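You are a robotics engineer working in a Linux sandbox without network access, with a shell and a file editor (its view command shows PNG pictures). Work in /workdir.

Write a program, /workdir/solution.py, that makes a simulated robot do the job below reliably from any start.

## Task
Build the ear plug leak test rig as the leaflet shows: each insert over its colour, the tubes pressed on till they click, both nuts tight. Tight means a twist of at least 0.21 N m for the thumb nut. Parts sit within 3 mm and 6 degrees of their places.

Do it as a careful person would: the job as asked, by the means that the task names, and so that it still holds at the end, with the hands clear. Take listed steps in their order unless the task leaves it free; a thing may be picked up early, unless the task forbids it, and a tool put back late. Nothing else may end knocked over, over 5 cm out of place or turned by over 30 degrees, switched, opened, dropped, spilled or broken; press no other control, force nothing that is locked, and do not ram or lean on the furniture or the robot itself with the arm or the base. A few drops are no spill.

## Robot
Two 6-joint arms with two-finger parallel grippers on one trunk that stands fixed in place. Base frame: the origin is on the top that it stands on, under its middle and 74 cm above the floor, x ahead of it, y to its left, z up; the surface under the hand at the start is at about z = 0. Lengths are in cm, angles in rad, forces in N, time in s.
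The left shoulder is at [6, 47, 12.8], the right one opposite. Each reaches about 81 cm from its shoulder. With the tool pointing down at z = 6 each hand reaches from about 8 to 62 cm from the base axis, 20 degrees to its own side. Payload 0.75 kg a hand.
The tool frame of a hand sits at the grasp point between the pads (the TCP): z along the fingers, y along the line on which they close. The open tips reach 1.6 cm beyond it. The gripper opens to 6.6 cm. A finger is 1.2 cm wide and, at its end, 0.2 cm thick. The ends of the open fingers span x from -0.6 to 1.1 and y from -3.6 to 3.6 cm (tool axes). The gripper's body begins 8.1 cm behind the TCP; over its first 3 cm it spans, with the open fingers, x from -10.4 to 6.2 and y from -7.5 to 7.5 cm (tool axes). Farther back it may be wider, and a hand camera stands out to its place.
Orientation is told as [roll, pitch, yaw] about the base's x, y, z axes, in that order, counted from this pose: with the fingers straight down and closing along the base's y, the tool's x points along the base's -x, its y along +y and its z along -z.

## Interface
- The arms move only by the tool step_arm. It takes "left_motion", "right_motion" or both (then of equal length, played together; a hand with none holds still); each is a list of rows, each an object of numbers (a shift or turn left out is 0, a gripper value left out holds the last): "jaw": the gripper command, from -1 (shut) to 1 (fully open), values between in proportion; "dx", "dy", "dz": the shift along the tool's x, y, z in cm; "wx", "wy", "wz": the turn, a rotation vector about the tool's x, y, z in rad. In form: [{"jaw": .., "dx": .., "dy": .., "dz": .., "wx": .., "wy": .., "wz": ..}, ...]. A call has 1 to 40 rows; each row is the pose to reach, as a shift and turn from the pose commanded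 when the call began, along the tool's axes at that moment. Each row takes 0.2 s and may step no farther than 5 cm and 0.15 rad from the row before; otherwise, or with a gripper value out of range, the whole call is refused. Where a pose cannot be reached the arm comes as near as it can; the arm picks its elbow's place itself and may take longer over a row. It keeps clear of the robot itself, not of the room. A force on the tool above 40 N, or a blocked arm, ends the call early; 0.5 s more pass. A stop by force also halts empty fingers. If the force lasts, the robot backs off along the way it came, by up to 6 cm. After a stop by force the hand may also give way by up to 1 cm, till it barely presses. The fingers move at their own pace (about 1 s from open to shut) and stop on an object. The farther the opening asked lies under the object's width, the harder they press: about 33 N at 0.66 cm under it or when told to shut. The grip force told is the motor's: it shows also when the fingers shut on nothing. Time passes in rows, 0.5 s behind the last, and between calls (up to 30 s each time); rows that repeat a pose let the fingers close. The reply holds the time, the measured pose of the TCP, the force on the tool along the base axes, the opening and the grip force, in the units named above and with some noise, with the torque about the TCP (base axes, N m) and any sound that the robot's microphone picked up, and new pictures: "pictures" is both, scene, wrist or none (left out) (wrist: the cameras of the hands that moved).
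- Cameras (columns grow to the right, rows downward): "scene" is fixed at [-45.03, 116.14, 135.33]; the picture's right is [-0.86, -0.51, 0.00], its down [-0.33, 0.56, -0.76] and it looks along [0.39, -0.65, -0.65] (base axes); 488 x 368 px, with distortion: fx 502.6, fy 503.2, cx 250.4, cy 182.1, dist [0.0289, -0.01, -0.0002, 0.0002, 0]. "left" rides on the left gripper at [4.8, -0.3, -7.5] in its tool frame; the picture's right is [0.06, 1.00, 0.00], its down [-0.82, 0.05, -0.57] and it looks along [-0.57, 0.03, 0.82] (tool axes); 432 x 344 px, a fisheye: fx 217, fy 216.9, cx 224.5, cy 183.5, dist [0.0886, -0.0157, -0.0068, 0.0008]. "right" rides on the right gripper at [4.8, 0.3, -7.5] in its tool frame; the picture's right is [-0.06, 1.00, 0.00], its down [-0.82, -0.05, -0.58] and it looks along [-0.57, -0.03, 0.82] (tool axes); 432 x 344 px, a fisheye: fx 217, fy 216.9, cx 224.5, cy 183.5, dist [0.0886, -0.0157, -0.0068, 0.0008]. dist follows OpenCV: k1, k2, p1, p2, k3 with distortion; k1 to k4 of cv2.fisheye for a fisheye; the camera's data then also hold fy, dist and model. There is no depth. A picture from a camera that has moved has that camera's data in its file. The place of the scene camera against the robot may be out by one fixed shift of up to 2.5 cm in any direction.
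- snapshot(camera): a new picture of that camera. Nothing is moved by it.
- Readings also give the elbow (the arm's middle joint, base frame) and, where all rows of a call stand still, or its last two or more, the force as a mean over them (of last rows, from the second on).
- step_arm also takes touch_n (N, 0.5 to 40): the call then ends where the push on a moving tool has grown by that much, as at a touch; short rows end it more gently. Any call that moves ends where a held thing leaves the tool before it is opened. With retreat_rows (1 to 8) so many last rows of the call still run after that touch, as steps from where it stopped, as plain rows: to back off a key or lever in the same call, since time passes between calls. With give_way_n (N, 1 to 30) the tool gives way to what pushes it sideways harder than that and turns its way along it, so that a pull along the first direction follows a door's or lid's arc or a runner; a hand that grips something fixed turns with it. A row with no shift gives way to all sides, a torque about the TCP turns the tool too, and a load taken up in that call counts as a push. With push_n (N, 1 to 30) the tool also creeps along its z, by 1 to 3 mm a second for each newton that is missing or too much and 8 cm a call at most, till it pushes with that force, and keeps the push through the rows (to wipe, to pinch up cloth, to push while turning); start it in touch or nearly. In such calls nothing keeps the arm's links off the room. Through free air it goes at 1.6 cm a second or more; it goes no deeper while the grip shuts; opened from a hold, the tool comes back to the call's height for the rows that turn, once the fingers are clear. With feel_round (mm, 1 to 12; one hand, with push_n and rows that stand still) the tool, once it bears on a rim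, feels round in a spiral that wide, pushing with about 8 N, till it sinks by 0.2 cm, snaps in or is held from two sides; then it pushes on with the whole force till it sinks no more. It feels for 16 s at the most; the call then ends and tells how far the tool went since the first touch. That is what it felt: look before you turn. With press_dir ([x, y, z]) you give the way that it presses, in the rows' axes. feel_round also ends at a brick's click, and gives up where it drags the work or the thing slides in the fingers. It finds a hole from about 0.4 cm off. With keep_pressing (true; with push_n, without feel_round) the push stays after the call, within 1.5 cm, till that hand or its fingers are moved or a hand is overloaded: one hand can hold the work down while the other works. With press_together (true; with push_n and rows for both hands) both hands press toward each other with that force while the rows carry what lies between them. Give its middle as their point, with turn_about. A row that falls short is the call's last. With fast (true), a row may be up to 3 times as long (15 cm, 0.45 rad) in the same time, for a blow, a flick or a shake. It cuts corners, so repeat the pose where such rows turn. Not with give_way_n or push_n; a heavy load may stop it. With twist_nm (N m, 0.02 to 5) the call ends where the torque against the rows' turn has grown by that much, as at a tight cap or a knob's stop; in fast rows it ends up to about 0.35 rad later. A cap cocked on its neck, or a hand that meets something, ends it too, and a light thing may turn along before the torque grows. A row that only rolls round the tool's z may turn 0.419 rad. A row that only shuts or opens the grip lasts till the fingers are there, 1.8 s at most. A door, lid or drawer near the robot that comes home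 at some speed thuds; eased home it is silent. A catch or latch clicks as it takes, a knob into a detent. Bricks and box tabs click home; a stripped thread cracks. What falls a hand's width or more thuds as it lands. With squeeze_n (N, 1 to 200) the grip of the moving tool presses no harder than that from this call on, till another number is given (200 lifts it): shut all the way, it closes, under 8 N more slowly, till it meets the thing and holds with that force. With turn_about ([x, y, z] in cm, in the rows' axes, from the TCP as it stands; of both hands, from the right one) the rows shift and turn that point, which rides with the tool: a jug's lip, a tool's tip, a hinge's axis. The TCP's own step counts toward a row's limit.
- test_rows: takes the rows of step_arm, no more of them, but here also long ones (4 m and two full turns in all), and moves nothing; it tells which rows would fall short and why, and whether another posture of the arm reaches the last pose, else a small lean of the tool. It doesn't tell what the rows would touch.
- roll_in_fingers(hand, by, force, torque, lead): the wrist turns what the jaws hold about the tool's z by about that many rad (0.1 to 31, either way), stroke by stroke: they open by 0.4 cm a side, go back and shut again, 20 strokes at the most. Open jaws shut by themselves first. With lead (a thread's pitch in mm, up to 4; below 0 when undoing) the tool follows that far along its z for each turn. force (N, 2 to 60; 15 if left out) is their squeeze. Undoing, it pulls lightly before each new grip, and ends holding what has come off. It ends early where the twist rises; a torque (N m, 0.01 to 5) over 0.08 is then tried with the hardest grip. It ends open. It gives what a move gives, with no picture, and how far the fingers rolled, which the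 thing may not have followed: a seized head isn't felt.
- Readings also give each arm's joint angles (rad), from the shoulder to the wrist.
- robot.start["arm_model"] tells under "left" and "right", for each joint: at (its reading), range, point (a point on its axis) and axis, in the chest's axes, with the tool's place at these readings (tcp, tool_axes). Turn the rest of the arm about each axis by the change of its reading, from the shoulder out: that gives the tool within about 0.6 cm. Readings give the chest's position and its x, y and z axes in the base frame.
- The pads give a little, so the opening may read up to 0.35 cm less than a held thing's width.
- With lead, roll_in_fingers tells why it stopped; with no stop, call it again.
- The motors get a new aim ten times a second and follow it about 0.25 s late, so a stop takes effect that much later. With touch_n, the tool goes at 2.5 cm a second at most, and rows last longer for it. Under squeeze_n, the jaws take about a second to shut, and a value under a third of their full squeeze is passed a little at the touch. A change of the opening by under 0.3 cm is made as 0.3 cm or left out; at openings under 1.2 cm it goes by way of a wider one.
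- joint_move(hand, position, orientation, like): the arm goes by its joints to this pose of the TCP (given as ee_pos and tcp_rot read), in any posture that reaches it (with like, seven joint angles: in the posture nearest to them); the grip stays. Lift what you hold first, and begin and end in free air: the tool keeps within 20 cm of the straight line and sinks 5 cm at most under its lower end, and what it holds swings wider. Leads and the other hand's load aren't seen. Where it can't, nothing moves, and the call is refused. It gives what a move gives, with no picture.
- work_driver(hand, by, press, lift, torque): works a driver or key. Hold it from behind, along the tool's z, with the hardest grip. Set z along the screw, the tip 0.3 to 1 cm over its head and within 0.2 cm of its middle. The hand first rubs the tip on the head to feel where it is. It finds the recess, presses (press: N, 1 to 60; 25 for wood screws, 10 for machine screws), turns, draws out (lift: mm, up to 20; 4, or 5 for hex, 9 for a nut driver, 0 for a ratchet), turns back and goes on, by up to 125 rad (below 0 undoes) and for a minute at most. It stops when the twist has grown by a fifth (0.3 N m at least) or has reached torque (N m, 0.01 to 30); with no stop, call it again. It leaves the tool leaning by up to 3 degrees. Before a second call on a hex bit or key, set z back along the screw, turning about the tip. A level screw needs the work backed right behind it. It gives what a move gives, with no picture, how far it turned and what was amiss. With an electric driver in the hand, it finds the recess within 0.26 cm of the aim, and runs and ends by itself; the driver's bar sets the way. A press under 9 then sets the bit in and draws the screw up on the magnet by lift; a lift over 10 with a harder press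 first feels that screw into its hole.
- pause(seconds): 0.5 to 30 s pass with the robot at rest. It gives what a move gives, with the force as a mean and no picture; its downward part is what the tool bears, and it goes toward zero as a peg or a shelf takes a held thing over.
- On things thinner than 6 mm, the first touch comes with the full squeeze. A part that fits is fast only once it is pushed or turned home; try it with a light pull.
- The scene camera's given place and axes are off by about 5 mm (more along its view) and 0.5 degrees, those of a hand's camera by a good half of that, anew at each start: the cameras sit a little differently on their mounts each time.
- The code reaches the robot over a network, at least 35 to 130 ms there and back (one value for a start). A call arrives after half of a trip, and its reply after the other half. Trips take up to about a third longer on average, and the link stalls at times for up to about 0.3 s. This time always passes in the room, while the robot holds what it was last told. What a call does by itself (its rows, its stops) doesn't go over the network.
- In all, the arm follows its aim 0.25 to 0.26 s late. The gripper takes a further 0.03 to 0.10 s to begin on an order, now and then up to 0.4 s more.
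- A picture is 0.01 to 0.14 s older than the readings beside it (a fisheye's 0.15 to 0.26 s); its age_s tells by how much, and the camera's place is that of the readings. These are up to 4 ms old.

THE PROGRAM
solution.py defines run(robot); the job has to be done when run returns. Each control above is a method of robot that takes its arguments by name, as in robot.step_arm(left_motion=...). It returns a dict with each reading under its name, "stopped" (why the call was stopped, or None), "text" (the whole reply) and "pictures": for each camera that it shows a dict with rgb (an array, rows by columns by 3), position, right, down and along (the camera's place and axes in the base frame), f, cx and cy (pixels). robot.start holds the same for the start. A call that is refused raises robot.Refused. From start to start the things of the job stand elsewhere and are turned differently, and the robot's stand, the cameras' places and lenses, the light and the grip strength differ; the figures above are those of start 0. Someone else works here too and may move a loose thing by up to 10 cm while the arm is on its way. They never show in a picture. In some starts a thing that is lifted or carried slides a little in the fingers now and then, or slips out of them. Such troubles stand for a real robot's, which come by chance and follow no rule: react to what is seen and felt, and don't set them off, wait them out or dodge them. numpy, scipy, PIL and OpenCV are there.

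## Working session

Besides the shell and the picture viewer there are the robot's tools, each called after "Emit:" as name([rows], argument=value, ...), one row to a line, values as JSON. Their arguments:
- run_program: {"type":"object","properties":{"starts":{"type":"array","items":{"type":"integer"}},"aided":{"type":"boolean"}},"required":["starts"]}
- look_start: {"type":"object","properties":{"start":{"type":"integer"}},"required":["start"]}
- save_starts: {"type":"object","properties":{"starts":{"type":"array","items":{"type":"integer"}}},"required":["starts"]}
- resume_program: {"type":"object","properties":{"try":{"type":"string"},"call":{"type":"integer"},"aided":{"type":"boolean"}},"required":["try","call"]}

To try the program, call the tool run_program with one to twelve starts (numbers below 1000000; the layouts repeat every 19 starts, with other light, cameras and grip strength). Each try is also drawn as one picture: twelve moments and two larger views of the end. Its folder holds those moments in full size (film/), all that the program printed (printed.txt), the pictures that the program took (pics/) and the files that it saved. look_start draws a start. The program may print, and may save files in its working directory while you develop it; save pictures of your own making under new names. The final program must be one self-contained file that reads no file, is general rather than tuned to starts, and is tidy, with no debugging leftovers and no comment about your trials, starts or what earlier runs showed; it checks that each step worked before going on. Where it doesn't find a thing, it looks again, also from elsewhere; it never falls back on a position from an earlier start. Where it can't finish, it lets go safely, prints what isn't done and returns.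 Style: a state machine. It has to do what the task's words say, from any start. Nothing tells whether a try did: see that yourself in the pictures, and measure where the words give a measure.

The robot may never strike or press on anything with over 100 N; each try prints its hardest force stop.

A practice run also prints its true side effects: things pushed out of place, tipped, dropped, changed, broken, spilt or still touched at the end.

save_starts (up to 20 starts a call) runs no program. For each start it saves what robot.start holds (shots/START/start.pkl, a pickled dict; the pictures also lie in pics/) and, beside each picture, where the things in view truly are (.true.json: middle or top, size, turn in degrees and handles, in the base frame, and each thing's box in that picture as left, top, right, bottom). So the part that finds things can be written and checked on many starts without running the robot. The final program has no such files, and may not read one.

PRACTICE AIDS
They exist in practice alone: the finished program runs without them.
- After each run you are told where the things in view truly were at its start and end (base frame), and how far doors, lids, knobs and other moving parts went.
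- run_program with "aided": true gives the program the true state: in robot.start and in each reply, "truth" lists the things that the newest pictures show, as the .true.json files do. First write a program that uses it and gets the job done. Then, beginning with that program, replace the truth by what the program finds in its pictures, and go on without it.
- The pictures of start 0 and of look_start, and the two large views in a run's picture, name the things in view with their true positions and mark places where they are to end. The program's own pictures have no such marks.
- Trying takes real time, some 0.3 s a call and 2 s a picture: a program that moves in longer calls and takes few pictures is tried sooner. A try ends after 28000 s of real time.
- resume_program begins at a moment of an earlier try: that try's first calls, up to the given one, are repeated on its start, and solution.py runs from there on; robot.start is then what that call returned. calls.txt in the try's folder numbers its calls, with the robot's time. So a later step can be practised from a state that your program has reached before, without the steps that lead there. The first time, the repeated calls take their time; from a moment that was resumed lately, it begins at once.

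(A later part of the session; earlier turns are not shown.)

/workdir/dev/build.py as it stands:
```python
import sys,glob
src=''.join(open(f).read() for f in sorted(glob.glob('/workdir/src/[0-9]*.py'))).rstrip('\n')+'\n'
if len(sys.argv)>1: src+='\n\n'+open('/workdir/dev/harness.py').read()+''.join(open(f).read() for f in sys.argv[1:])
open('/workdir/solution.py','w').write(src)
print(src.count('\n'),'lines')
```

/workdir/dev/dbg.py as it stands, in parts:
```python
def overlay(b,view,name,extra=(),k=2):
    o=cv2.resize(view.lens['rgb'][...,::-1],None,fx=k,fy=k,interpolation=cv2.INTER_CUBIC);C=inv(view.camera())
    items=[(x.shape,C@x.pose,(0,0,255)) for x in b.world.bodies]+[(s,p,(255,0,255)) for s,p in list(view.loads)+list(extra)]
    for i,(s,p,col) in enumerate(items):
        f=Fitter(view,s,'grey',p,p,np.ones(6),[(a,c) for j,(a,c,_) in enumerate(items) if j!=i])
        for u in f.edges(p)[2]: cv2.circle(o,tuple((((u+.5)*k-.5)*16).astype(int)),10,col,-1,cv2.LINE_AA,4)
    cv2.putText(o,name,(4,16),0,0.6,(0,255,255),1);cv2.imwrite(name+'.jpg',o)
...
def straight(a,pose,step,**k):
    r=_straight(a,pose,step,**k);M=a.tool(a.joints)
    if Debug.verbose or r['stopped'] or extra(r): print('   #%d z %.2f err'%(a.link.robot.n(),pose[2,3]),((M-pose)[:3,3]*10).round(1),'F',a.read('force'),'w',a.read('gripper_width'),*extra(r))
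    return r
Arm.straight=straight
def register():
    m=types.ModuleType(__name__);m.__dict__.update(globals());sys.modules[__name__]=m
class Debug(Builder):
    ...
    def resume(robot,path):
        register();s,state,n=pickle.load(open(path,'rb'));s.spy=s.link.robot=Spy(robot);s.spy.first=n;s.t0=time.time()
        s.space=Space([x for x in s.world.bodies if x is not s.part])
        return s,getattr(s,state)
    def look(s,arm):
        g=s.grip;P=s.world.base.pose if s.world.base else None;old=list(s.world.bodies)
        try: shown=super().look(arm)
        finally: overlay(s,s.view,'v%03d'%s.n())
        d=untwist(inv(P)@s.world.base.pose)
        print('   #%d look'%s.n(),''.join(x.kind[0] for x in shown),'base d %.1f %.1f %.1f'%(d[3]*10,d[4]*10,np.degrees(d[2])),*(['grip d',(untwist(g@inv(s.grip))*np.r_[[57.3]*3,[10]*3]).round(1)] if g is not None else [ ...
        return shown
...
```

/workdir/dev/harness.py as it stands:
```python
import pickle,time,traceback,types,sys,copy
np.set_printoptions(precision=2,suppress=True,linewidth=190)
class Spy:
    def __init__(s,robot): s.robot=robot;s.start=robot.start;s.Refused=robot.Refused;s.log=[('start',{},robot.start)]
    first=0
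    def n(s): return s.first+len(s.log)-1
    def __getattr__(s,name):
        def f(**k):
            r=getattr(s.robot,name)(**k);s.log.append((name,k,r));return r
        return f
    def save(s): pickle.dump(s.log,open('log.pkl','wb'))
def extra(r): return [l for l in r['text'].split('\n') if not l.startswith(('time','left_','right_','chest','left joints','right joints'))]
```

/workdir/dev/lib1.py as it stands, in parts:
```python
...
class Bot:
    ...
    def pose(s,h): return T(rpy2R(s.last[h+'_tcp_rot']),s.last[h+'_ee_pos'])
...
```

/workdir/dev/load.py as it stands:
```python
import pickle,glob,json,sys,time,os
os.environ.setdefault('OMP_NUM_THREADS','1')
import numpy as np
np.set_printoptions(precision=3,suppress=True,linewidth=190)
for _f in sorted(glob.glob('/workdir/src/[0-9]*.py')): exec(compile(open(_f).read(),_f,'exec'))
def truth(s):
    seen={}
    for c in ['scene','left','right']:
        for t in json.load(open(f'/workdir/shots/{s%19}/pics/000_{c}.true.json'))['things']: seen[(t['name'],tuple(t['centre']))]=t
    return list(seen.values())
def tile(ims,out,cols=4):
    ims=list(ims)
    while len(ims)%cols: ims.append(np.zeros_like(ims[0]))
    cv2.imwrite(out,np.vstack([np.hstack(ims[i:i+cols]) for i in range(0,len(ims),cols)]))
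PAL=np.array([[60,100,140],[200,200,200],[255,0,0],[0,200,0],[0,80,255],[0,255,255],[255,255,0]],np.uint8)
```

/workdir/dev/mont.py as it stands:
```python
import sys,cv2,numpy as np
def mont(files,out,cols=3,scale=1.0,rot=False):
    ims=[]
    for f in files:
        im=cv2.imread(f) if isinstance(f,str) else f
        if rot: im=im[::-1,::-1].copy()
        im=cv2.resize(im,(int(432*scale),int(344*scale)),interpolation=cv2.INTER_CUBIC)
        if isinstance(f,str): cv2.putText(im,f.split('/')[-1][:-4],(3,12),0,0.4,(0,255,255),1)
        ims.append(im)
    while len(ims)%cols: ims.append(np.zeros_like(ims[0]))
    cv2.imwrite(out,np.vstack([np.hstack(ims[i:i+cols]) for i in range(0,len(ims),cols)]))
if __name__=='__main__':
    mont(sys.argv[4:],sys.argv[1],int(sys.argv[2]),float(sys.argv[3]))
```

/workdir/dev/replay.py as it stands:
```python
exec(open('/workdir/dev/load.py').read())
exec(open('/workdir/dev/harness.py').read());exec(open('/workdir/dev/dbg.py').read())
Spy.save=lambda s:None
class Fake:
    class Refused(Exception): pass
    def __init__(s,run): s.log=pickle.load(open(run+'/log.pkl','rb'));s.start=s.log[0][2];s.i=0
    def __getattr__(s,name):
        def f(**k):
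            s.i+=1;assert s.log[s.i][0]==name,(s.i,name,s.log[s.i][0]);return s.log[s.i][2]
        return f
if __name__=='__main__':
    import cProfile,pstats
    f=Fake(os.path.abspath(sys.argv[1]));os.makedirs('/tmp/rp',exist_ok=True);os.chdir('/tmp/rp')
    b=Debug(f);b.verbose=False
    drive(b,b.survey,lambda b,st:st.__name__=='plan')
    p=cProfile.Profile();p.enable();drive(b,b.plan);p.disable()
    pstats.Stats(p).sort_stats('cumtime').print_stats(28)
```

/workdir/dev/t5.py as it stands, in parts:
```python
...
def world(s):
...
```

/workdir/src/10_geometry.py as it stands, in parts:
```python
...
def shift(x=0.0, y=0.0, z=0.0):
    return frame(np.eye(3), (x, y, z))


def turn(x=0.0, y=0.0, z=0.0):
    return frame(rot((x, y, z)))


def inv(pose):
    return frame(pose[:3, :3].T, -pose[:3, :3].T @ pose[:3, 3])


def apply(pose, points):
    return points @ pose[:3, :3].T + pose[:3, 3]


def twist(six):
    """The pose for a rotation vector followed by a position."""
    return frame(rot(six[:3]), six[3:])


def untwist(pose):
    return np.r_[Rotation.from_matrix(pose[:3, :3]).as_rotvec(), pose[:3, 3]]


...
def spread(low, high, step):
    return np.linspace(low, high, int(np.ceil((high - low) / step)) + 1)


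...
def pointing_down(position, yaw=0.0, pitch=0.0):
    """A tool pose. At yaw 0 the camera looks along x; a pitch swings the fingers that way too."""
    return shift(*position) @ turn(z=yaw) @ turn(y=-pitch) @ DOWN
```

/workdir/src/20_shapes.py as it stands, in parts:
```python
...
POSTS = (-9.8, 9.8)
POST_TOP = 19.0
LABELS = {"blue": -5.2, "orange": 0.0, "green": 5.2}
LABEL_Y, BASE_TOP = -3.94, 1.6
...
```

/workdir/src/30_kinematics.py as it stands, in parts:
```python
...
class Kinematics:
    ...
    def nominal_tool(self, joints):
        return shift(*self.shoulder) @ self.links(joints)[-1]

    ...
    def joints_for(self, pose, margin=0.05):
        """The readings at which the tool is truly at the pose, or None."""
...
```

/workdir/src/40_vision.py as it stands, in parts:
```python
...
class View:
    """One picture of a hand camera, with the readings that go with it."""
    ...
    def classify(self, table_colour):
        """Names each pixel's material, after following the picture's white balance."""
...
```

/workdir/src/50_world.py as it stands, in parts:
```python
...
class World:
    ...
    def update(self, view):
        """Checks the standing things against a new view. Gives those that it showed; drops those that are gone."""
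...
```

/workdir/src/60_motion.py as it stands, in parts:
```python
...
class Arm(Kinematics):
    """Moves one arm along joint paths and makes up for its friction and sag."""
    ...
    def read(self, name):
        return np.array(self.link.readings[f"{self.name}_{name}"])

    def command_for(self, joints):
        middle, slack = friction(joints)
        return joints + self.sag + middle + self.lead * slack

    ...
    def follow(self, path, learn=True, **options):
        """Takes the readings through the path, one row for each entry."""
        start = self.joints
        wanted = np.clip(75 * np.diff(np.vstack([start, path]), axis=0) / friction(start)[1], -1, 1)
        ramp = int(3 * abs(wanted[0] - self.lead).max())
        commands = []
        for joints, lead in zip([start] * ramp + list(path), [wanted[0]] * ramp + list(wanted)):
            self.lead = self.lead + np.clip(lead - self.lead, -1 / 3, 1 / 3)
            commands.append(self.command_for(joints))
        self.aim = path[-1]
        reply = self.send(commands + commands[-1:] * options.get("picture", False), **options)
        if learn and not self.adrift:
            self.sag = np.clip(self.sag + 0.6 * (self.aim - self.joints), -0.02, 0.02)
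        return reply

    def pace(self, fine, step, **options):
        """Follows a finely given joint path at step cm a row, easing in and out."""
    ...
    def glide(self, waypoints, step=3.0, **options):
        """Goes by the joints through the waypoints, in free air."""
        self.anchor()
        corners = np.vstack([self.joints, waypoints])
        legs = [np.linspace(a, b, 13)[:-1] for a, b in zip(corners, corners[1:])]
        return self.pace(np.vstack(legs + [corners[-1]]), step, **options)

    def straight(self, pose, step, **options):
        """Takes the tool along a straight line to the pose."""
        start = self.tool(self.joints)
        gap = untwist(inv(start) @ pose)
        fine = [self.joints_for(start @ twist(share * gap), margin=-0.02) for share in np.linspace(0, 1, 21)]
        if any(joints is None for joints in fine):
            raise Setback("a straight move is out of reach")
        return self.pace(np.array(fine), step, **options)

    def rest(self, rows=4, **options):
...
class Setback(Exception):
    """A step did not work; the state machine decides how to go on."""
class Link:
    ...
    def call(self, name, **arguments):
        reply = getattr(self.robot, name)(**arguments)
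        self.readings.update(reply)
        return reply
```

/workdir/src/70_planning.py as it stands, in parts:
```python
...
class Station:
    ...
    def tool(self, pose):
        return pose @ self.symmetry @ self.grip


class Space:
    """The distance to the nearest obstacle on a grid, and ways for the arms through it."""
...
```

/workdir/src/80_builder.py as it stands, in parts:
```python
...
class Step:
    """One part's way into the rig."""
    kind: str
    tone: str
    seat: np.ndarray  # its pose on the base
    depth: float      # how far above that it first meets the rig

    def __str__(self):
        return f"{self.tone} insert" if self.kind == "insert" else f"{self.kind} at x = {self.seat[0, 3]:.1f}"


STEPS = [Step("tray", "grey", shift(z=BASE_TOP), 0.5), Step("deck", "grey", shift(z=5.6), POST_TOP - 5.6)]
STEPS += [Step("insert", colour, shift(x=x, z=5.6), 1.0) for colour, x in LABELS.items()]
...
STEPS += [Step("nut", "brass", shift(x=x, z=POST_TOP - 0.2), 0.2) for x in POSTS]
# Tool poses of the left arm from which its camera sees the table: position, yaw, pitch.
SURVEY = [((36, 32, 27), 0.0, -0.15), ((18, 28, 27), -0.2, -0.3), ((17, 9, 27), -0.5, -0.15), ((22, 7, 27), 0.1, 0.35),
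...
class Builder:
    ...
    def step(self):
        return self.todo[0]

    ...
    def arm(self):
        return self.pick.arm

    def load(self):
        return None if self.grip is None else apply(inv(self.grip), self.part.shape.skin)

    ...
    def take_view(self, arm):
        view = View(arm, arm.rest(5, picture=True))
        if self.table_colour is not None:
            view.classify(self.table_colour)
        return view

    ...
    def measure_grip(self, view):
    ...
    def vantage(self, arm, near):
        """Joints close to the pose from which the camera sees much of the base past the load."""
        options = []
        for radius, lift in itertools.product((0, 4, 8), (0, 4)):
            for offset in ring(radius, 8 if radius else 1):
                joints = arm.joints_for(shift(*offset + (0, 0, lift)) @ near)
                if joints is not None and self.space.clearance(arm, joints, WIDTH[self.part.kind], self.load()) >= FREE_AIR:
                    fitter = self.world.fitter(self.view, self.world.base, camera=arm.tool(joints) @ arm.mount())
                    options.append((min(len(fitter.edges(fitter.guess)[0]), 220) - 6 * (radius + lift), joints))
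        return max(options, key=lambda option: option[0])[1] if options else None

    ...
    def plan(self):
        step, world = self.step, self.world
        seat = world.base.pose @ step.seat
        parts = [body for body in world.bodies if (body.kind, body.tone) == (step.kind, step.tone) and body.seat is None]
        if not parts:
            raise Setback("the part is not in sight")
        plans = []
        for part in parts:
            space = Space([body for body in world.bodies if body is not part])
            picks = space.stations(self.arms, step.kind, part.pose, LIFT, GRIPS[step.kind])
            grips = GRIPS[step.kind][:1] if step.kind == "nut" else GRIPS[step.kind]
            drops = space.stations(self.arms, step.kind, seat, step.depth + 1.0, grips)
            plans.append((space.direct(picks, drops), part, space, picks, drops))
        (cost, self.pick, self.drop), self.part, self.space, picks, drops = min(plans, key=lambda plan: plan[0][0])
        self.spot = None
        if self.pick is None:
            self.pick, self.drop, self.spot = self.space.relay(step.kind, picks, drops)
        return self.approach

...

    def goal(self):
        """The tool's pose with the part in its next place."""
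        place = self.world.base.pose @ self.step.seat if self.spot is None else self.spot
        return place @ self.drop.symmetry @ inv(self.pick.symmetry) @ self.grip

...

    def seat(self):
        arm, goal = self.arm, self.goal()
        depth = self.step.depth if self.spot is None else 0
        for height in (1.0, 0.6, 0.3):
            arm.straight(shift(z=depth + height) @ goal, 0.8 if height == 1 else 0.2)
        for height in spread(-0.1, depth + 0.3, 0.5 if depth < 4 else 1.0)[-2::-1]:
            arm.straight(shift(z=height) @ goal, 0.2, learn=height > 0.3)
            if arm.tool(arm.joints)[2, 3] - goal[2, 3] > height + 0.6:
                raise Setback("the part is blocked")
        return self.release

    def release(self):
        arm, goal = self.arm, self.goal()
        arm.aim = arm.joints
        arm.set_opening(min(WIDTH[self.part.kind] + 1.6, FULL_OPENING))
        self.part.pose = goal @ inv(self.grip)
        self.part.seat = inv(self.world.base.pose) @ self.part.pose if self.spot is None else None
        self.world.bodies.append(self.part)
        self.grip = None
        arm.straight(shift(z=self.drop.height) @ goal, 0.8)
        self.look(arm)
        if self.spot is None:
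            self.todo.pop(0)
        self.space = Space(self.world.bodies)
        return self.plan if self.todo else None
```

Emit:
run_program(starts=[19])

```text
start 19: the program ran to its end; ended at 266 s after 84 calls; force stops 0; side effects: leak deck is still touched; picture: runs/012_start19/film.png
truly, at the start (base frame, cm): leak rig base middle [32.3, -1.0, 9.5], turned -80.0 degrees; drip tray middle [17.8, 3.5, 1.3], turned -78.0 degrees; deck plate middle [35.0, 16.0, 0.5], turned 0.0 degrees; canal insert middle [6.1, -7.5, 2.2], turned -169.0 degrees; canal insert middle [27.0, -17.4, 2.2], turned -14.0 degrees; canal insert middle [36.4, 26.8, 2.2], turned -58.0 degrees; clamp bar middle [41.6, -35.2, 0.6], turned 74.0 degrees; water tube middle [45.5, 7.4, 1.5], turned 37.0 degrees; water tube middle [45.1, -2.0, 1.5], turned -97.0 degrees; water tube middle [17.5, -37.2, 1.5], turned 165.0 degrees; thumb nut middle [29.2, 24.5, 0.8], turned 117.0 degrees; thumb nut middle [12.8, 17.3, 0.8], turned -146.0 degrees; teal swim shirt middle [33.3, 62.0, 3.0], its own corners (two of the hem, then the upper outer ends) [[25.6, 64.1, 0.2], [32.2, 59.1, 0.5], [32.1, 53.4, 0.1], [27.8, 70.9, 0.1]], the middle of its top edge [43.2, 59.5, 0.9], 18% lying open
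truly, at the end (base frame, cm): leak rig base middle [32.3, -1.0, 9.5], turned -80.0 degrees; drip tray middle [32.2, -1.1, 2.9], turned -80.0 degrees; deck plate middle [32.2, -1.0, 16.4], turned 100.0 degrees; canal insert middle [6.1, -7.5, 2.2], turned -169.0 degrees; canal insert middle [27.0, -17.4, 2.2], turned -14.0 degrees; clamp bar middle [41.6, -35.2, 0.6], turned 74.0 degrees; water tube middle [45.5, 7.4, 1.5], turned 37.0 degrees; water tube middle [45.1, -2.0, 1.5], turned -97.0 degrees; water tube middle [17.5, -37.2, 1.5], turned 165.0 degrees; thumb nut middle [29.2, 24.5, 0.8], turned 117.0 degrees; thumb nut middle [12.8, 17.3, 0.8], turned -146.0 degrees; leak rig leaflet middle [60.4, -4.0, 13.3], turned -90.0 degrees
4] F [-0.2 -0.6  3.1] w 6.0
   #46 z 2.82 err [-1.1 -0.3  0.3] F [ 0.4 -0.7  2.7] w 6.0
   #48 z 8.32 err [-0.9  1.8 -3.6] F [-1.  -0.8 -5. ] w 4.22
   #49 look bi base d 0.1 0.0 0.0 grip d [-0.1 -0.  -0.2 -1.  -0.1  0.6]
#49 t163/95 carry tray at x = 0.0
   #51 look blt base d 0.1 0.0 -0.0 grip d [-0.8  0.3 -0.1 -0.4 -0.3  0.4]
   #53 look tti base d 0.0 0.0 -0.0 grip d [ 0.3 -0.1  0.1  0.2  0.1 -0.2]
#53 t177/105 seat tray at x = 0.0
   #54 z 5.88 err [ 2.2  0.4 -0.1] F [ 0.8 -1.9  2.4] w 4.22
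   #55 z 5.48 err [-1.7 -0.1 -1.2] F [ 3.7 -6.4 -0.3] w 4.22
   #56 z 5.18 err [0.8 0.7 0.9] F [-1.4  2.   0.7] w 4.22
   #57 z 4.73 err [0.1 0.8 0.9] F [ 1.3 -1.5  2. ] w 4.22
   #58 z 4.28 err [-0.7  0.3  1.4] F [-0.6  2.6  8.2] w 4.22
#58 t191/116 release tray at x = 0.0
   #60 z 14.88 err [0.3 1.3 0.3] F [-0.4  0.1 -3.8] w 6.04
   #61 look blttii base d 0.0 0.0 0.0
#61 t199/121 plan deck at x = 0.0
    left [35.07 16.03  0.5 ] cost 2.0 1.6 tilt -14 h 5.5 15.9 
#61 t199/122 approach deck at x = 0.0
   #64 look bdin base d -0.1 -0.1 0.0
#64 t210/128 grasp deck at x = 0.0
   #65 z 7.47 err [0.1 0.9 1.3] F [ 5.8 -5.4  0. ] w 6.61
   #66 z 4.97 err [-0.1 -1.4  0.5] F [ 2.3 -2.1  2.3] w 6.61
   #67 z 2.97 err [ 0.8 -0.5 -0.1] F [ 1.2 -1.5  2.4] w 6.61
   #68 z 2.32 err [ 0.8  0.2 -0.9] F [ 1.3 -1.6  2.2] w 6.61
   #69 z 1.97 err [-0.9 -0.7 -0.7] F [-0.2 -0.2  2.2] w 6.61
   #71 z 7.47 err [ 1.1  2.3 -0.9] F [-0.8  0.1 -6.5] w 4.94
   #72 look bi base d -0.0 -0.0 -0.0 grip d [-0.1 -0.2 -0.2  0.  -0.6  0.2]
#72 t228/138 carry deck at x = 0.0
   #74 look l base d 0.0 0.0 -0.0 grip d [ 0.  -0.   0.  -0.2 -0.   0.1]
   #76 look ltti base d 0.0 0.0 -0.0 grip d [-0.3 -0.  -0.   0.1  0.  -0.1]
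#76 t244/149 seat deck at x = 0.0
   #77 z 21.90 err [ 1.  -0.3 -0.5] F [  7.5 -12.9   3.6] w 4.94
   #78 z 21.50 err [-1.2 -1.2  2. ] F [  5.9 -11.2   3.5] w 4.94
   #79 z 21.20 err [ 1.8  1.7 -0.5] F [  7.6 -11.7   3.8] w 4.94
   #80 z 20.21 err [-0.2  0.4  0.6] F [ 6.  -7.9  3.4] w 4.94
   #81 z 19.23 err [ 0.1 -0.1 -0. ] F [ 4.4 -6.1  2.2] w 4.94
   #82 z 18.24 err [ 0.1 -0.2  1.2] F [  6.5 -11.4   4.1] w 4.94
   #83 z 17.26 err [-0.2 -0.3  5.1] F [-0.9  2.7  3.2] w 4.94
   #84 z 16.27 err [-0.7 -0.2 14.4] F [-0.2  2.3 19.1] w 4.94
Traceback (most recent call last):
  File "solution.py", line 1363, in drive
    st=state;state=state()
                   ~~~~~^^
  File "solution.py", line 1289, in seat
    raise Setback("the part is blocked")
<run_path>.Setback: the part is blocked
```

```bash
cd /workdir && head -3 runs/012_start19/printed.txt; ls runs/012_start19 runs/012_start19/film; python - <<'EOF'
exec(open('/workdir/dev/load.py').read())
log=pickle.load(open('runs/012_start19/log.pkl','rb'))
for n in range(76,85):
    r=log[n][2];print(n,r['left_ee_pos'],r['left_tcp_rot'],r['left_torque'],r['left_grasp_force'],np.array(r['left_joint angles']))
print(log[84][2]['text'])
EOF
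```

```text
True
#0 t0/0 survey tray at x = 0.0
#38 t112/71 plan tray at x = 0.0
runs/012_start19:
calls.txt
film
film.png
log.pkl
pics
printed.txt
solution.py
state000.pkl
state038.pkl
state041.pkl
state049.pkl
state053.pkl
state058.pkl
state061.pkl
state064.pkl
state072.pkl
state076.pkl
v041.jpg
v049.jpg
v051.jpg
v053.jpg
v061.jpg
v064.jpg
v072.jpg
v074.jpg
v076.jpg

runs/012_start19/film:
00_0s.png
01_19s.png
02_36s.png
03_47s.png
04_66s.png
05_83s.png
06_99s.png
07_140s.png
08_169s.png
09_191s.png
10_237s.png
11_266s.png
76 [32.3, -1.08, 23.65] [0.047, -0.237, -1.397] [0.03, -0.05, 0.03] 32.4 [ 1.058  0.569  0.     0.726  0.033  1.607 -0.328]
77 [32.41, -1.16, 21.98] [0.056, -0.237, -1.403] [0.13, 0.13, -0.04] 32.8 [ 1.059  0.55   0.     0.817  0.026  1.534 -0.335]
78 [32.19, -1.23, 21.83] [0.049, -0.239, -1.405] [0.23, 0.02, 0.02] 33.0 [ 1.061  0.548  0.     0.826  0.033  1.527 -0.335]
79 [32.51, -0.95, 21.26] [0.063, -0.236, -1.403] [0.17, 0.1, 0.0] 32.9 [ 1.059  0.534  0.     0.867  0.019  1.497 -0.337]
80 [32.3, -1.08, 20.41] [0.058, -0.239, -1.408] [0.16, 0.08, -0.06] 32.3 [ 1.061  0.529  0.     0.906  0.026  1.464 -0.34 ]
81 [32.29, -1.14, 19.33] [0.053, -0.239, -1.41] [0.16, 0.05, -0.04] 33.2 [ 1.059  0.527  0.     0.944  0.031  1.428 -0.346]
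82 [32.33, -1.17, 18.49] [0.065, -0.237, -1.408] [0.41, 0.13, -0.06] 33.0 [ 1.065  0.522  0.     0.981  0.017  1.395 -0.339]
83 [32.28, -1.18, 17.86] [0.056, -0.239, -1.412] [0.26, -0.08, 0.02] 32.5 [ 1.061  0.52   0.     1.004  0.03   1.374 -0.347]
84 [32.24, -1.17, 17.85] [0.067, -0.256, -1.419] [0.5, 0.2, -0.04] 33.1 [ 1.063  0.503  0.     1.038  0.028  1.339 -0.351]
time: 265.6
left_ee_pos: [32.24, -1.17, 17.85]
left_tcp_rot: [0.067, -0.256, -1.419]
left_force: [-0.2, 2.3, 19.1]
left_torque: [0.5, 0.2, -0.04]
left_gripper_width: 4.94
left_grasp_force: 33.1
left_joint angles: [1.063, 0.503, 0.0, 1.038, 0.028, 1.339, -0.351]
left_elbow: [15.61, 29.8, 36.19]
right_ee_pos: [29.79, -44.17, 28.17]
right_tcp_rot: [0.0, -0.01, -0.005]
right_force: [-0.4, 0.0, 0.6]
right_torque: [-0.01, -0.03, -0.04]
right_gripper_width: 6.61
right_grasp_force: 0.0
right_joint angles: [0.119, -0.384, 0.0, 1.778, -0.002, 1.74, 0.124]
right_elbow: [0.31, -47.68, 42.78]
left joints allow a turn about the tool's z of: [2.618, -3.316]
chest position: [-0.0, -0.02, 12.8]
chest axes: [[1.0, 0.0, 0.0002], [0.0, 1.0, 0.0], [-0.0002, 0.0, 1.0]]
```

View /workdir/runs/012_start19/film.png

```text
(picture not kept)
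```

```bash
cd /workdir && cat > dev/e4.py <<'EOF'
def run(robot):
    b,st=Debug.resume(robot,'/workdir/runs/012_start19/state076.pkl')
    b.link.readings.update(robot.start);a=b.arm;o=b.arms[1]
    r=b.link.call('snapshot',camera='left');print(r.keys())
    v=View(a,dict(b.link.readings));v.classify(b.table_colour);g=b.grip;b.measure_grip(v);overlay(b,v,'va',k=3)
    print((untwist(g@inv(b.grip))*np.r_[[57.3]*3,[10]*3]).round(1))
    print('deck in base',untwist(inv(b.world.base.pose)@a.tool(a.joints)@inv(b.grip)@turn(z=np.pi))*np.r_[[57.3]*3,[1]*3],untwist(inv(b.world.base.pose)@a.tool(a.joints)@inv(b.grip))*np.r_[[57.3]*3,[1]*3])
    o.glide([o.joints_for(pointing_down((20,-20,20),0.9,0.5))]);v=b.take_view(o);overlay(b,v,'vb',k=3)
EOF
python dev/build.py dev/dbg.py dev/e4.py
```

```text
1374 lines
```

Emit:
resume_program(try="012_start19", call=84)

```text
start 19: the program ran to its end; ended at 272 s after 3 calls; force stops 0; side effects: leak deck is still touched; picture: runs/013_start19/film.png
truly, at the start (base frame, cm): leak rig base middle [32.3, -1.0, 9.5], turned -80.0 degrees; drip tray middle [17.8, 3.5, 1.3], turned -78.0 degrees; deck plate middle [35.0, 16.0, 0.5], turned 0.0 degrees; canal insert middle [6.1, -7.5, 2.2], turned -169.0 degrees; canal insert middle [27.0, -17.4, 2.2], turned -14.0 degrees; canal insert middle [36.4, 26.8, 2.2], turned -58.0 degrees; clamp bar middle [41.6, -35.2, 0.6], turned 74.0 degrees; water tube middle [45.5, 7.4, 1.5], turned 37.0 degrees; water tube middle [45.1, -2.0, 1.5], turned -97.0 degrees; water tube middle [17.5, -37.2, 1.5], turned 165.0 degrees; thumb nut middle [29.2, 24.5, 0.8], turned 117.0 degrees; thumb nut middle [12.8, 17.3, 0.8], turned -146.0 degrees; teal swim shirt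 middle [33.3, 62.0, 3.0], its own corners (two of the hem, then the upper outer ends) [[25.6, 64.1, 0.2], [32.2, 59.1, 0.5], [32.1, 53.4, 0.1], [27.8, 70.9, 0.1]], the middle of its top edge [43.2, 59.5, 0.9], 18% lying open
truly, at the end (base frame, cm): leak rig base middle [32.3, -1.0, 9.5], turned -80.0 degrees; drip tray middle [32.2, -1.1, 2.9], turned -80.0 degrees; deck plate middle [32.2, -1.0, 16.4], turned 100.0 degrees; canal insert middle [6.1, -7.5, 2.2], turned -169.0 degrees; canal insert middle [27.0, -17.4, 2.2], turned -14.0 degrees; clamp bar middle [41.6, -35.2, 0.6], turned 74.0 degrees; water tube middle [45.5, 7.4, 1.5], turned 37.0 degrees; water tube middle [45.1, -2.0, 1.5], turned -97.0 degrees; water tube middle [17.5, -37.2, 1.5], turned 165.0 degrees; thumb nut middle [29.2, 24.5, 0.8], turned 117.0 degrees; thumb nut middle [12.8, 17.3, 0.8], turned -146.0 degrees; leak rig leaflet middle [60.4, -4.0, 13.3], turned -90.0 degrees
dict_keys(['stopped', 'text', 'taken', 'pictures'])
[-0.4  5.7  0.  -0.7  0.   0. ]
deck in base [  7.01  -0.22 179.74  -0.01  -0.04  15.83] [ 0.14  4.47 -0.13 -0.01 -0.04 15.83]
```

```bash
cd /workdir && python dev/mont.py dev/m.png 2 2 runs/013_start19/v[ab].jpg
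```

```text
(no output)
```

View /workdir/dev/m.png

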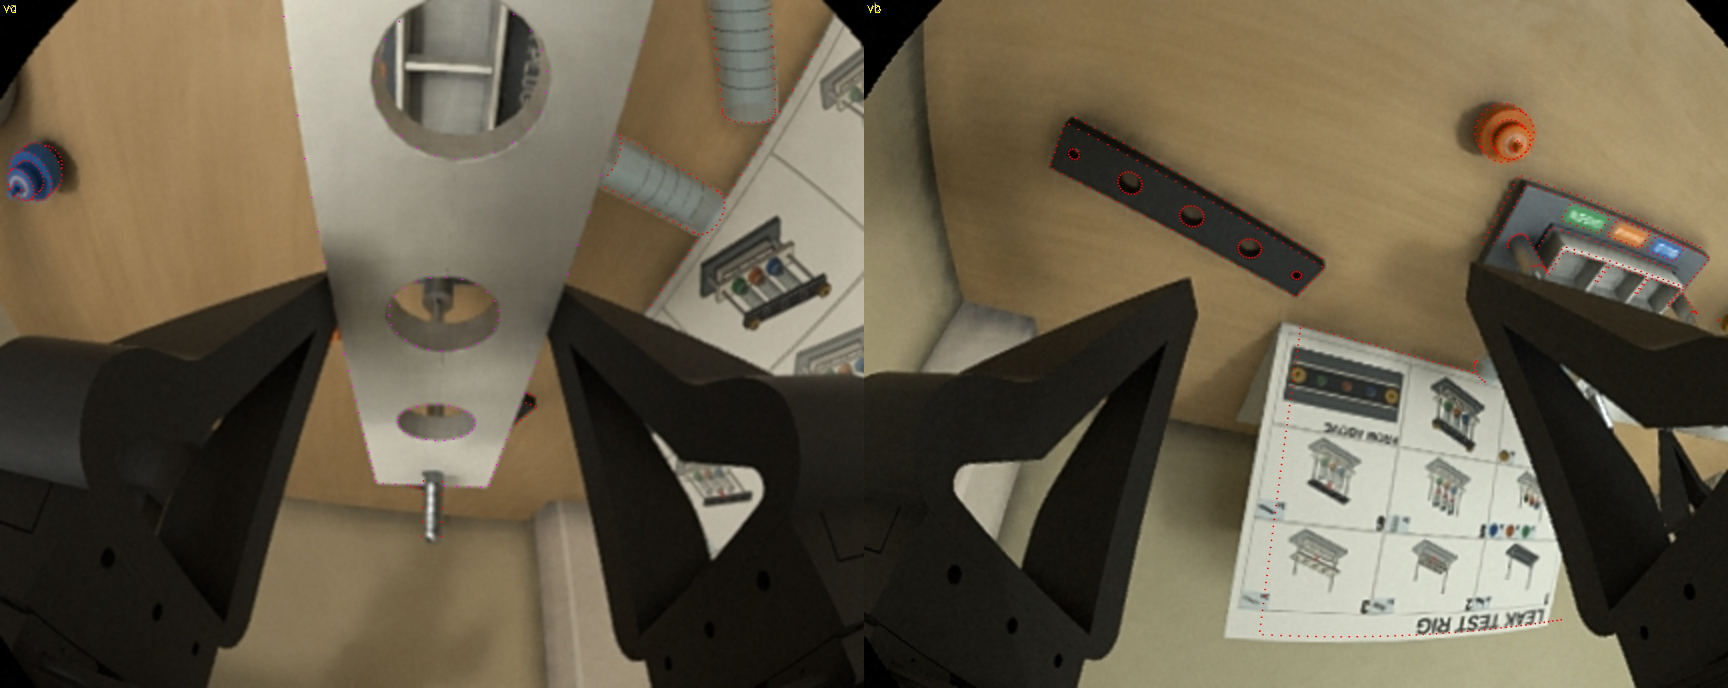

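```bash
cd /workdir && cat > dev/e4.py <<'EOF'
def run(robot):
    b,st=Debug.resume(robot,'/workdir/runs/012_start19/state076.pkl');Debug.verbose=False
    a=b.arm;B=b.world.base.pose
    def rel():
        P=inv(B)@a.tool(a.joints)@inv(b.grip)
        if P[0,0]<0: P=P@turn(z=np.pi)
        return P
    def show():
        P=rel();ends=apply(P,np.array([[-9.8,0,0],[9.8,0,0]]));t=B[:3,:3].T@a.read('torque');F=B[:3,:3].T@a.read('force')
        return 'z %.2f x %.1f y %.1f %.1f  F %s ty %.2f'%(P[2,3],P[0,3]*10,ends[0,1]*10,ends[1,1]*10,F.round(0),t[1])
    try:
      for off in [(0,0),(0,0),(0.12,0),(0,0.12),(-0.12,0),(0,-0.12)]:
        d=B[:3,:3]@[*off,0];print('off',off)
        for h in (14.2,13.9,13.7): a.straight(shift(*d+(0,0,h))@b.goal(),0.2)
        t0=(B[:3,:3].T@a.read('torque'))[1]
        for h in np.arange(13.3,8.2,-0.5):
            a.straight(shift(*d+(0,0,h))@b.goal(),0.2);print('  %.1f'%(h+5.6),show())
            if rel()[2,3]>h+5.6+0.4: break
        b.look(a);h=rel()[2,3]-5.6
        for h in [h+0.3]+list(np.arange(h+1.3,14.5,1.0))+[14.6]: a.straight(shift(z=h)@b.goal(),0.3)
        b.look(a)
    except Exception: print(traceback.format_exc()[-600:])
    b.spy.save()
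EOF
python dev/build.py dev/dbg.py dev/e4.py
```

```text
1389 lines
```

Emit:
resume_program(try="012_start19", call=76)

```text
start 19: the program ran to its end; ended at 477 s after 99 calls; force stops 0; side effects: leak deck is still touched; picture: runs/014_start19/film.png
truly, at the start (base frame, cm): leak rig base middle [32.3, -1.0, 9.5], turned -80.0 degrees; drip tray middle [17.8, 3.5, 1.3], turned -78.0 degrees; deck plate middle [35.0, 16.0, 0.5], turned 0.0 degrees; canal insert middle [6.1, -7.5, 2.2], turned -169.0 degrees; canal insert middle [27.0, -17.4, 2.2], turned -14.0 degrees; canal insert middle [36.4, 26.8, 2.2], turned -58.0 degrees; clamp bar middle [41.6, -35.2, 0.6], turned 74.0 degrees; water tube middle [45.5, 7.4, 1.5], turned 37.0 degrees; water tube middle [45.1, -2.0, 1.5], turned -97.0 degrees; water tube middle [17.5, -37.2, 1.5], turned 165.0 degrees; thumb nut middle [29.2, 24.5, 0.8], turned 117.0 degrees; thumb nut middle [12.8, 17.3, 0.8], turned -146.0 degrees; teal swim shirt middle [33.3, 62.0, 3.0], its own corners (two of the hem, then the upper outer ends) [[25.6, 64.1, 0.2], [32.2, 59.1, 0.5], [32.1, 53.4, 0.1], [27.8, 70.9, 0.1]], the middle of its top edge [43.2, 59.5, 0.9], 18% lying open
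truly, at the end (base frame, cm): leak rig base middle [32.2, -0.8, 9.5], turned -80.0 degrees; drip tray middle [32.1, -1.0, 2.9], turned -80.0 degrees; deck plate middle [32.2, -1.2, 20.5], turned 100.0 degrees; canal insert middle [6.1, -7.5, 2.2], turned -169.0 degrees; canal insert middle [27.0, -17.4, 2.2], turned -14.0 degrees; canal insert middle [36.4, 26.8, 2.2], turned -58.0 degrees; clamp bar middle [41.6, -35.2, 0.6], turned 74.0 degrees; water tube middle [45.5, 7.4, 1.5], turned 37.0 degrees; water tube middle [45.1, -2.0, 1.5], turned -97.0 degrees; water tube middle [17.5, -37.2, 1.5], turned 165.0 degrees; thumb nut middle [29.2, 24.5, 0.8], turned 117.0 degrees; thumb nut middle [12.8, 17.3, 0.8], turned -146.0 degrees; leak rig leaflet middle [60.4, -4.0, 13.3], turned -90.0 degrees
.2  0.   0.  -0.  -0.  -0.1]
off (0, 0)
  18.9 z 18.83 x -0.1 y 0.1 1.6  F [13.  5.  2.] ty 0.16
  18.4 z 18.63 x 0.4 y 1.0 1.4  F [8. 2. 3.] ty 0.20
  17.9 z 18.03 x 0.4 y 0.8 0.8  F [ 1.  1. -2.] ty -0.18
  17.4 z 17.31 x 0.3 y 0.2 0.7  F [11.  4.  3.] ty 0.16
  16.9 z 16.90 x -0.5 y 0.1 0.3  F [ 6.  3. -1.] ty 0.03
  16.4 z 16.59 x 0.3 y 1.0 0.6  F [11.  4.  5.] ty 0.54
  15.9 z 16.45 x 0.2 y 0.4 0.6  F [9. 5. 4.] ty -0.05
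   #111 look ltti base d 0.0 0.0 -0.0 grip d [-0.  -0.1  0.  -0.   0.   0. ]
   #117 look ltti base d 0.0 0.0 -0.0 grip d [ 0.1 -0.3 -0.   0.  -0.   0. ]
off (0.12, 0)
  18.9 z 19.03 x 2.3 y 1.8 2.4  F [12.  6.  6.] ty 0.45
  18.4 z 19.00 x 1.8 y 0.9 0.0  F [12.  6.  8.] ty 0.43
   #123 look ltti base d -0.0 0.0 -0.0 grip d [-0.3  0.7 -0.  -0.   0.  -0. ]
   #126 look ltti base d -0.0 0.0 -0.0 grip d [ 0.1 -0.   0.  -0.  -0.   0. ]
off (0, 0.12)
  18.9 z 19.28 x -1.6 y 0.9 1.3  F [11.  3.  2.] ty 0.19
  18.4 z 18.38 x 0.7 y 1.6 1.4  F [1. 2. 2.] ty 0.12
  17.9 z 18.13 x 0.2 y 1.8 1.6  F [11.  3.  2.] ty 0.21
  17.4 z 17.08 x -1.2 y 1.1 1.4  F [13.  5.  1.] ty 0.21
  16.9 z 16.79 x -0.2 y 1.6 1.6  F [-3. -1. -1.] ty 0.14
  16.4 z 16.63 x 0.3 y 0.8 0.9  F [11.  3.  3.] ty 0.29
  15.9 z 16.56 x 0.5 y 0.6 0.2  F [-2. -1. 13.] ty 0.37
   #137 look ltti base d 0.0 0.0 -0.0 grip d [ 0.1  0.6  0.  -0.1  0.   0. ]
   #143 look ltti base d 0.0 0.0 -0.0 grip d [ 0.2 -0.   0.   0.   0.   0. ]
off (-0.12, 0)
  18.9 z 18.87 x -0.4 y 0.9 0.2  F [2. 1. 3.] ty 0.15
  18.4 z 18.25 x -0.5 y 0.4 0.8  F [12.  5.  4.] ty 0.17
  17.9 z 17.83 x -1.0 y -0.1 0.2  F [10.  3.  2.] ty 0.19
  17.4 z 17.53 x -1.0 y -0.1 0.1  F [ 8.  4. -1.] ty 0.13
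  16.9 z 17.04 x -0.9 y -0.3 -0.2  F [9. 3. 2.] ty 0.22
  16.4 z 16.60 x -0.8 y -0.3 -0.1  F [5. 1. 1.] ty 0.09
  15.9 z 15.94 x -0.2 y -0.1 0.0  F [5. 0. 7.] ty 0.48
  15.4 z 15.29 x -0.2 y 0.8 0.4  F [15.  5.  2.] ty 0.01
  14.9 z 14.89 x -0.5 y 0.5 0.3  F [10.  4.  3.] ty 0.04
  14.4 z 14.43 x -0.4 y 0.1 -0.3  F [8. 4. 4.] ty -0.12
  13.9 z 14.21 x -0.3 y 0.1 -0.1  F [-0. -1.  5.] ty -0.36
   #158 look ltti base d 0.0 0.0 -0.0 grip d [-0.2  4.1  0.1 -0.5 -0.   0.1]
   #166 look ltti base d -0.0 0.0 -0.0 grip d [-0.2 -0.  -0.   0.1  0.  -0.1]
off (0, -0.12)
  18.9 z 18.99 x 0.3 y -0.2 -0.5  F [1. 1. 4.] ty 0.47
  18.4 z 18.99 x 1.3 y -2.2 -1.9  F [9. 3. 9.] ty 0.47
   #172 look lti base d -0.0 -0.0 -0.0 grip d [-0.5  0.9 -0.  -0.3 -0.   0.1]
   #175 look ltti base d -0.0 0.0 -0.0 grip d [ 0.3  0.   0.   0.  -0.   0. ]
```

```bash
cd /workdir && head -48 runs/014_start19/printed.txt
```

```text
off (0, 0)
  18.9 z 18.89 x -0.3 y 1.5 1.4  F [14.  4.  3.] ty 0.17
  18.4 z 18.58 x 0.4 y 0.0 -0.4  F [12.  5.  3.] ty 0.18
  17.9 z 17.82 x -1.0 y 0.3 0.3  F [12.  4.  2.] ty 0.17
  17.4 z 17.37 x -0.4 y -0.2 -0.2  F [11.  4.  3.] ty 0.17
  16.9 z 16.68 x -0.0 y -0.1 -0.5  F [-9. -2. -4.] ty -0.19
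  16.4 z 16.59 x -0.1 y 0.5 1.3  F [12.  4.  4.] ty 0.11
  15.9 z 16.16 x 0.8 y 0.2 -0.4  F [2. 2. 3.] ty 0.18
  15.4 z 15.45 x 0.5 y 0.4 0.8  F [6. 2. 2.] ty 0.20
  14.9 z 14.83 x -0.0 y 0.2 -0.5  F [7. 3. 2.] ty 0.22
  14.4 z 14.38 x -0.5 y 0.2 -0.0  F [1. 3. 1.] ty 0.25
  13.9 z 13.90 x 0.8 y 0.3 0.1  F [12.  5.  1.] ty 0.28
   #91 look ltti base d 0.0 0.0 -0.0 grip d [ 0.2 -0.  -0.   0.   0.1 -0. ]
   #100 look ltti base d 0.0 0.0 -0.0 grip d [-0.2  0.   0.  -0.  -0.  -0.1]
off (0, 0)
  18.9 z 18.83 x -0.1 y 0.1 1.6  F [13.  5.  2.] ty 0.16
  18.4 z 18.63 x 0.4 y 1.0 1.4  F [8. 2. 3.] ty 0.20
  17.9 z 18.03 x 0.4 y 0.8 0.8  F [ 1.  1. -2.] ty -0.18
  17.4 z 17.31 x 0.3 y 0.2 0.7  F [11.  4.  3.] ty 0.16
  16.9 z 16.90 x -0.5 y 0.1 0.3  F [ 6.  3. -1.] ty 0.03
  16.4 z 16.59 x 0.3 y 1.0 0.6  F [11.  4.  5.] ty 0.54
  15.9 z 16.45 x 0.2 y 0.4 0.6  F [9. 5. 4.] ty -0.05
   #111 look ltti base d 0.0 0.0 -0.0 grip d [-0.  -0.1  0.  -0.   0.   0. ]
   #117 look ltti base d 0.0 0.0 -0.0 grip d [ 0.1 -0.3 -0.   0.  -0.   0. ]
off (0.12, 0)
  18.9 z 19.03 x 2.3 y 1.8 2.4  F [12.  6.  6.] ty 0.45
  18.4 z 19.00 x 1.8 y 0.9 0.0  F [12.  6.  8.] ty 0.43
   #123 look ltti base d -0.0 0.0 -0.0 grip d [-0.3  0.7 -0.  -0.   0.  -0. ]
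   #126 look ltti base d -0.0 0.0 -0.0 grip d [ 0.1 -0.   0.  -0.  -0.   0. ]
off (0, 0.12)
  18.9 z 19.28 x -1.6 y 0.9 1.3  F [11.  3.  2.] ty 0.19
  18.4 z 18.38 x 0.7 y 1.6 1.4  F [1. 2. 2.] ty 0.12
  17.9 z 18.13 x 0.2 y 1.8 1.6  F [11.  3.  2.] ty 0.21
  17.4 z 17.08 x -1.2 y 1.1 1.4  F [13.  5.  1.] ty 0.21
  16.9 z 16.79 x -0.2 y 1.6 1.6  F [-3. -1. -1.] ty 0.14
  16.4 z 16.63 x 0.3 y 0.8 0.9  F [11.  3.  3.] ty 0.29
  15.9 z 16.56 x 0.5 y 0.6 0.2  F [-2. -1. 13.] ty 0.37
   #137 look ltti base d 0.0 0.0 -0.0 grip d [ 0.1  0.6  0.  -0.1  0.   0. ]
   #143 look ltti base d 0.0 0.0 -0.0 grip d [ 0.2 -0.   0.   0.   0.   0. ]
off (-0.12, 0)
  18.9 z 18.87 x -0.4 y 0.9 0.2  F [2. 1. 3.] ty 0.15
  18.4 z 18.25 x -0.5 y 0.4 0.8  F [12.  5.  4.] ty 0.17
  17.9 z 17.83 x -1.0 y -0.1 0.2  F [10.  3.  2.] ty 0.19
  17.4 z 17.53 x -1.0 y -0.1 0.1  F [ 8.  4. -1.] ty 0.13
  16.9 z 17.04 x -0.9 y -0.3 -0.2  F [9. 3. 2.] ty 0.22
  16.4 z 16.60 x -0.8 y -0.3 -0.1  F [5. 1. 1.] ty 0.09
  15.9 z 15.94 x -0.2 y -0.1 0.0  F [5. 0. 7.] ty 0.48
  15.4 z 15.29 x -0.2 y 0.8 0.4  F [15.  5.  2.] ty 0.01
```

```bash
cd /workdir
python - <<'EOF'
p='src/60_motion.py';s=open(p).read()
s=s.replace('''        if learn and not self.adrift:
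            self.sag = np.clip(self.sag + 0.6 * (self.aim - self.joints), -0.02, 0.02)
''','''        if learn and not self.adrift:
            self.sag = np.clip(self.sag + 0.6 * (self.aim - self.joints), -0.02, 0.02)
        elif learn and not reply["stopped"]:
            self.command = self.nominal_tool(self.command_for(self.joints))
''')
s=s.replace('''        fine = [self.joints_for(start @ twist(share * gap), margin=-0.02) for share in np.linspace(0, 1, 21)]
        if any(joints is None for joints in fine):
            raise Setback("a straight move is out of reach")
        return self.pace(np.array(fine), step, **options)
''','''        return self.pace(self.path([start @ twist(share * gap) for share in np.linspace(0, 1, 21)]), step, **options)
''')
s=s.replace('''    def straight(self''','''    def path(self, poses):
        path = [self.joints_for(pose, margin=-0.02) for pose in poses]
        if any(joints is None for joints in path):
            raise Setback("the way is out of reach")
        return np.array(path)

    def straight(self''')
open(p,'w').write(s)
p='src/80_builder.py';s=open(p).read()
a=s.index('    def seat(self):');b=s.index('    def release(self):')
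s=s[:a]+'''    def height(self):
        """How far the held part is above its next place."""
        return self.arm.tool(self.arm.joints)[2, 3] - self.goal()[2, 3]

    def move_to(self, height, step=0.2, **options):
        return self.arm.straight(shift(z=height) @ self.goal(), step, **options)

    def feel_past(self, ledge):
        """Lowers the part past a rim that may catch it, circling a little while it bears on it."""
        self.move_to(ledge + 0.7, 0.6)
        self.move_to(ledge + 0.45)
        self.move_to(ledge + 0.2)
        middle, share = shift(*self.place()[:3, 3]), np.linspace(0, 1, 36)
        for radius, depth in ((0.06, 0.35), (0.12, 0.45), (0.2, 0.5), (0.3, 0.5)):
            sway = radius * np.minimum(1, 3 * np.minimum(share, 1 - share))
            heights = np.interp(share, (0, 0.6), (self.height(), ledge - depth))
            swing = 0.05 * sway * np.sin(23 * share) * (self.part.kind in ("deck", "bar"))
            poses = [shift(r * np.cos(15 * t), r * np.sin(15 * t), z) @ middle @ turn(z=yaw) @ inv(middle) @ self.goal()
                     for t, r, z, yaw in zip(share, sway, heights, swing)]
            self.arm.follow(self.arm.path(poses), learn=False)
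            if self.height() < ledge - 0.17:
                return
        raise Setback("the part does not go in")

    def lower(self):
        """Takes the part down to its place; a plate that tilts and jams is measured and levelled."""
        for _ in range(3):
            for height in spread(0, max(self.height(), 0.01), 1.0)[-2::-1]:
                self.move_to(height - 0.1, learn=height > 0)
                if self.height() > height + 0.4:
                    break
            else:
                return
            self.look(self.arm)
            self.move_to(self.height() + 0.3)
        raise Setback("the part is blocked")

    def seat(self):
        if self.spot is None:
            for ledge in self.step.ledges:
                self.feel_past(ledge)
                if self.part.kind in ("deck", "bar"):
                    self.look(self.arm)
        self.lower()
        return self.release

'''+s[b:]
s=s.replace('''    def goal(self):
        """The tool's pose with the part in its next place."""
        place = self.world.base.pose @ self.step.seat if self.spot is None else self.spot
        return place @''','''    def place(self):
        return self.world.base.pose @ self.step.seat if self.spot is None else self.spot

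    def goal(self):
        """The tool's pose with the part in its next place."""
        return self.place() @''')
s=s.replace("    depth: float      # how far above that it first meets the rig","    ledges: tuple     # the heights above that at which it may catch on a rim")
a=s.index('STEPS = [');b=s.index('# Tool poses of the left')
s=s[:a]+'''STEPS = [Step("tray", "grey", shift(z=BASE_TOP), (0.4,))]
STEPS += [Step("deck", "grey", shift(z=5.6), (POST_TOP - 5.6, THREAD_END - 5.6))]
STEPS += [Step("insert", colour, shift(x=x, z=5.6), (1.0,)) for colour, x in LABELS.items()]
STEPS += [Step("tube", "grey", shift(x=x, z=7.8), (1.1,)) for x in LABELS.values()]
STEPS += [Step("bar", "grey", shift(z=15.8), (POST_TOP - 15.8, THREAD_END - 15.8))]
STEPS += [Step("nut", "brass", shift(x=x, z=POST_TOP - 0.2), (0.2,)) for x in POSTS]
'''+s[b:]
s=s.replace("step.depth + 1.0","step.ledges[0] + 1.0")
s=s.replace("itertools.product((0, 4, 8), (0, 4))","itertools.product((0, 5, 10, 15), (0, 4))").replace("220) - 6 * (radius + lift)","220) - 4 * (radius + lift)")
open(p,'w').write(s)
p='src/20_shapes.py';s=open(p).read()
s=s.replace("POST_TOP = 19.0","POST_TOP, THREAD_END = 19.0, 16.6")
open(p,'w').write(s)
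p='dev/dbg.py';s=open(p).read()
s=s.replace("def register():",'''_follow=Arm.follow
def follow(a,path,learn=True,**k):
    r=_follow(a,path,learn,**k)
    if len(path)==36 and not learn: print('   #%d wiggle err'%a.link.robot.n(),((a.tool(a.joints)-a.tool(path[-1]))[:3,3]*10).round(1),'F',a.read('force'),*extra(r))
    return r
Arm.follow=follow
def register():''')
s=s.replace("        s.space=Space([x","        s.todo=STEPS[-len(s.todo):]\n        s.space=Space([x")
open(p,'w').write(s)
EOF
cat > dev/e4.py <<'EOF'
def run(robot):
    b,st=Debug.resume(robot,'/workdir/runs/012_start19/state076.pkl');Debug.verbose=False
    a=b.arm;g0=b.goal
    try:
      for off in [(0,0),(0.1,0),(0,0.1),(-0.1,0),(0,-0.1),(0.1,0.1)]:
        d=b.world.base.pose[:3,:3]@[*off,0];print('off',off);b.goal=lambda:shift(*d)@g0()
        try:
            for l in b.step.ledges: b.feel_past(l)
            b.move_to(9.5);print('  h %.2f'%b.height())
        except Setback as e: print(e)
        b.goal=g0;b.look(a);h=b.height()
        for h in [h+0.3]+list(np.arange(h+1.8,14.5,1.5))+[14.6]: b.move_to(h,0.3)
    except Exception: print(traceback.format_exc()[-600:])
    b.spy.save()
EOF
python dev/build.py dev/dbg.py dev/e4.py
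```

```text
1430 lines
```

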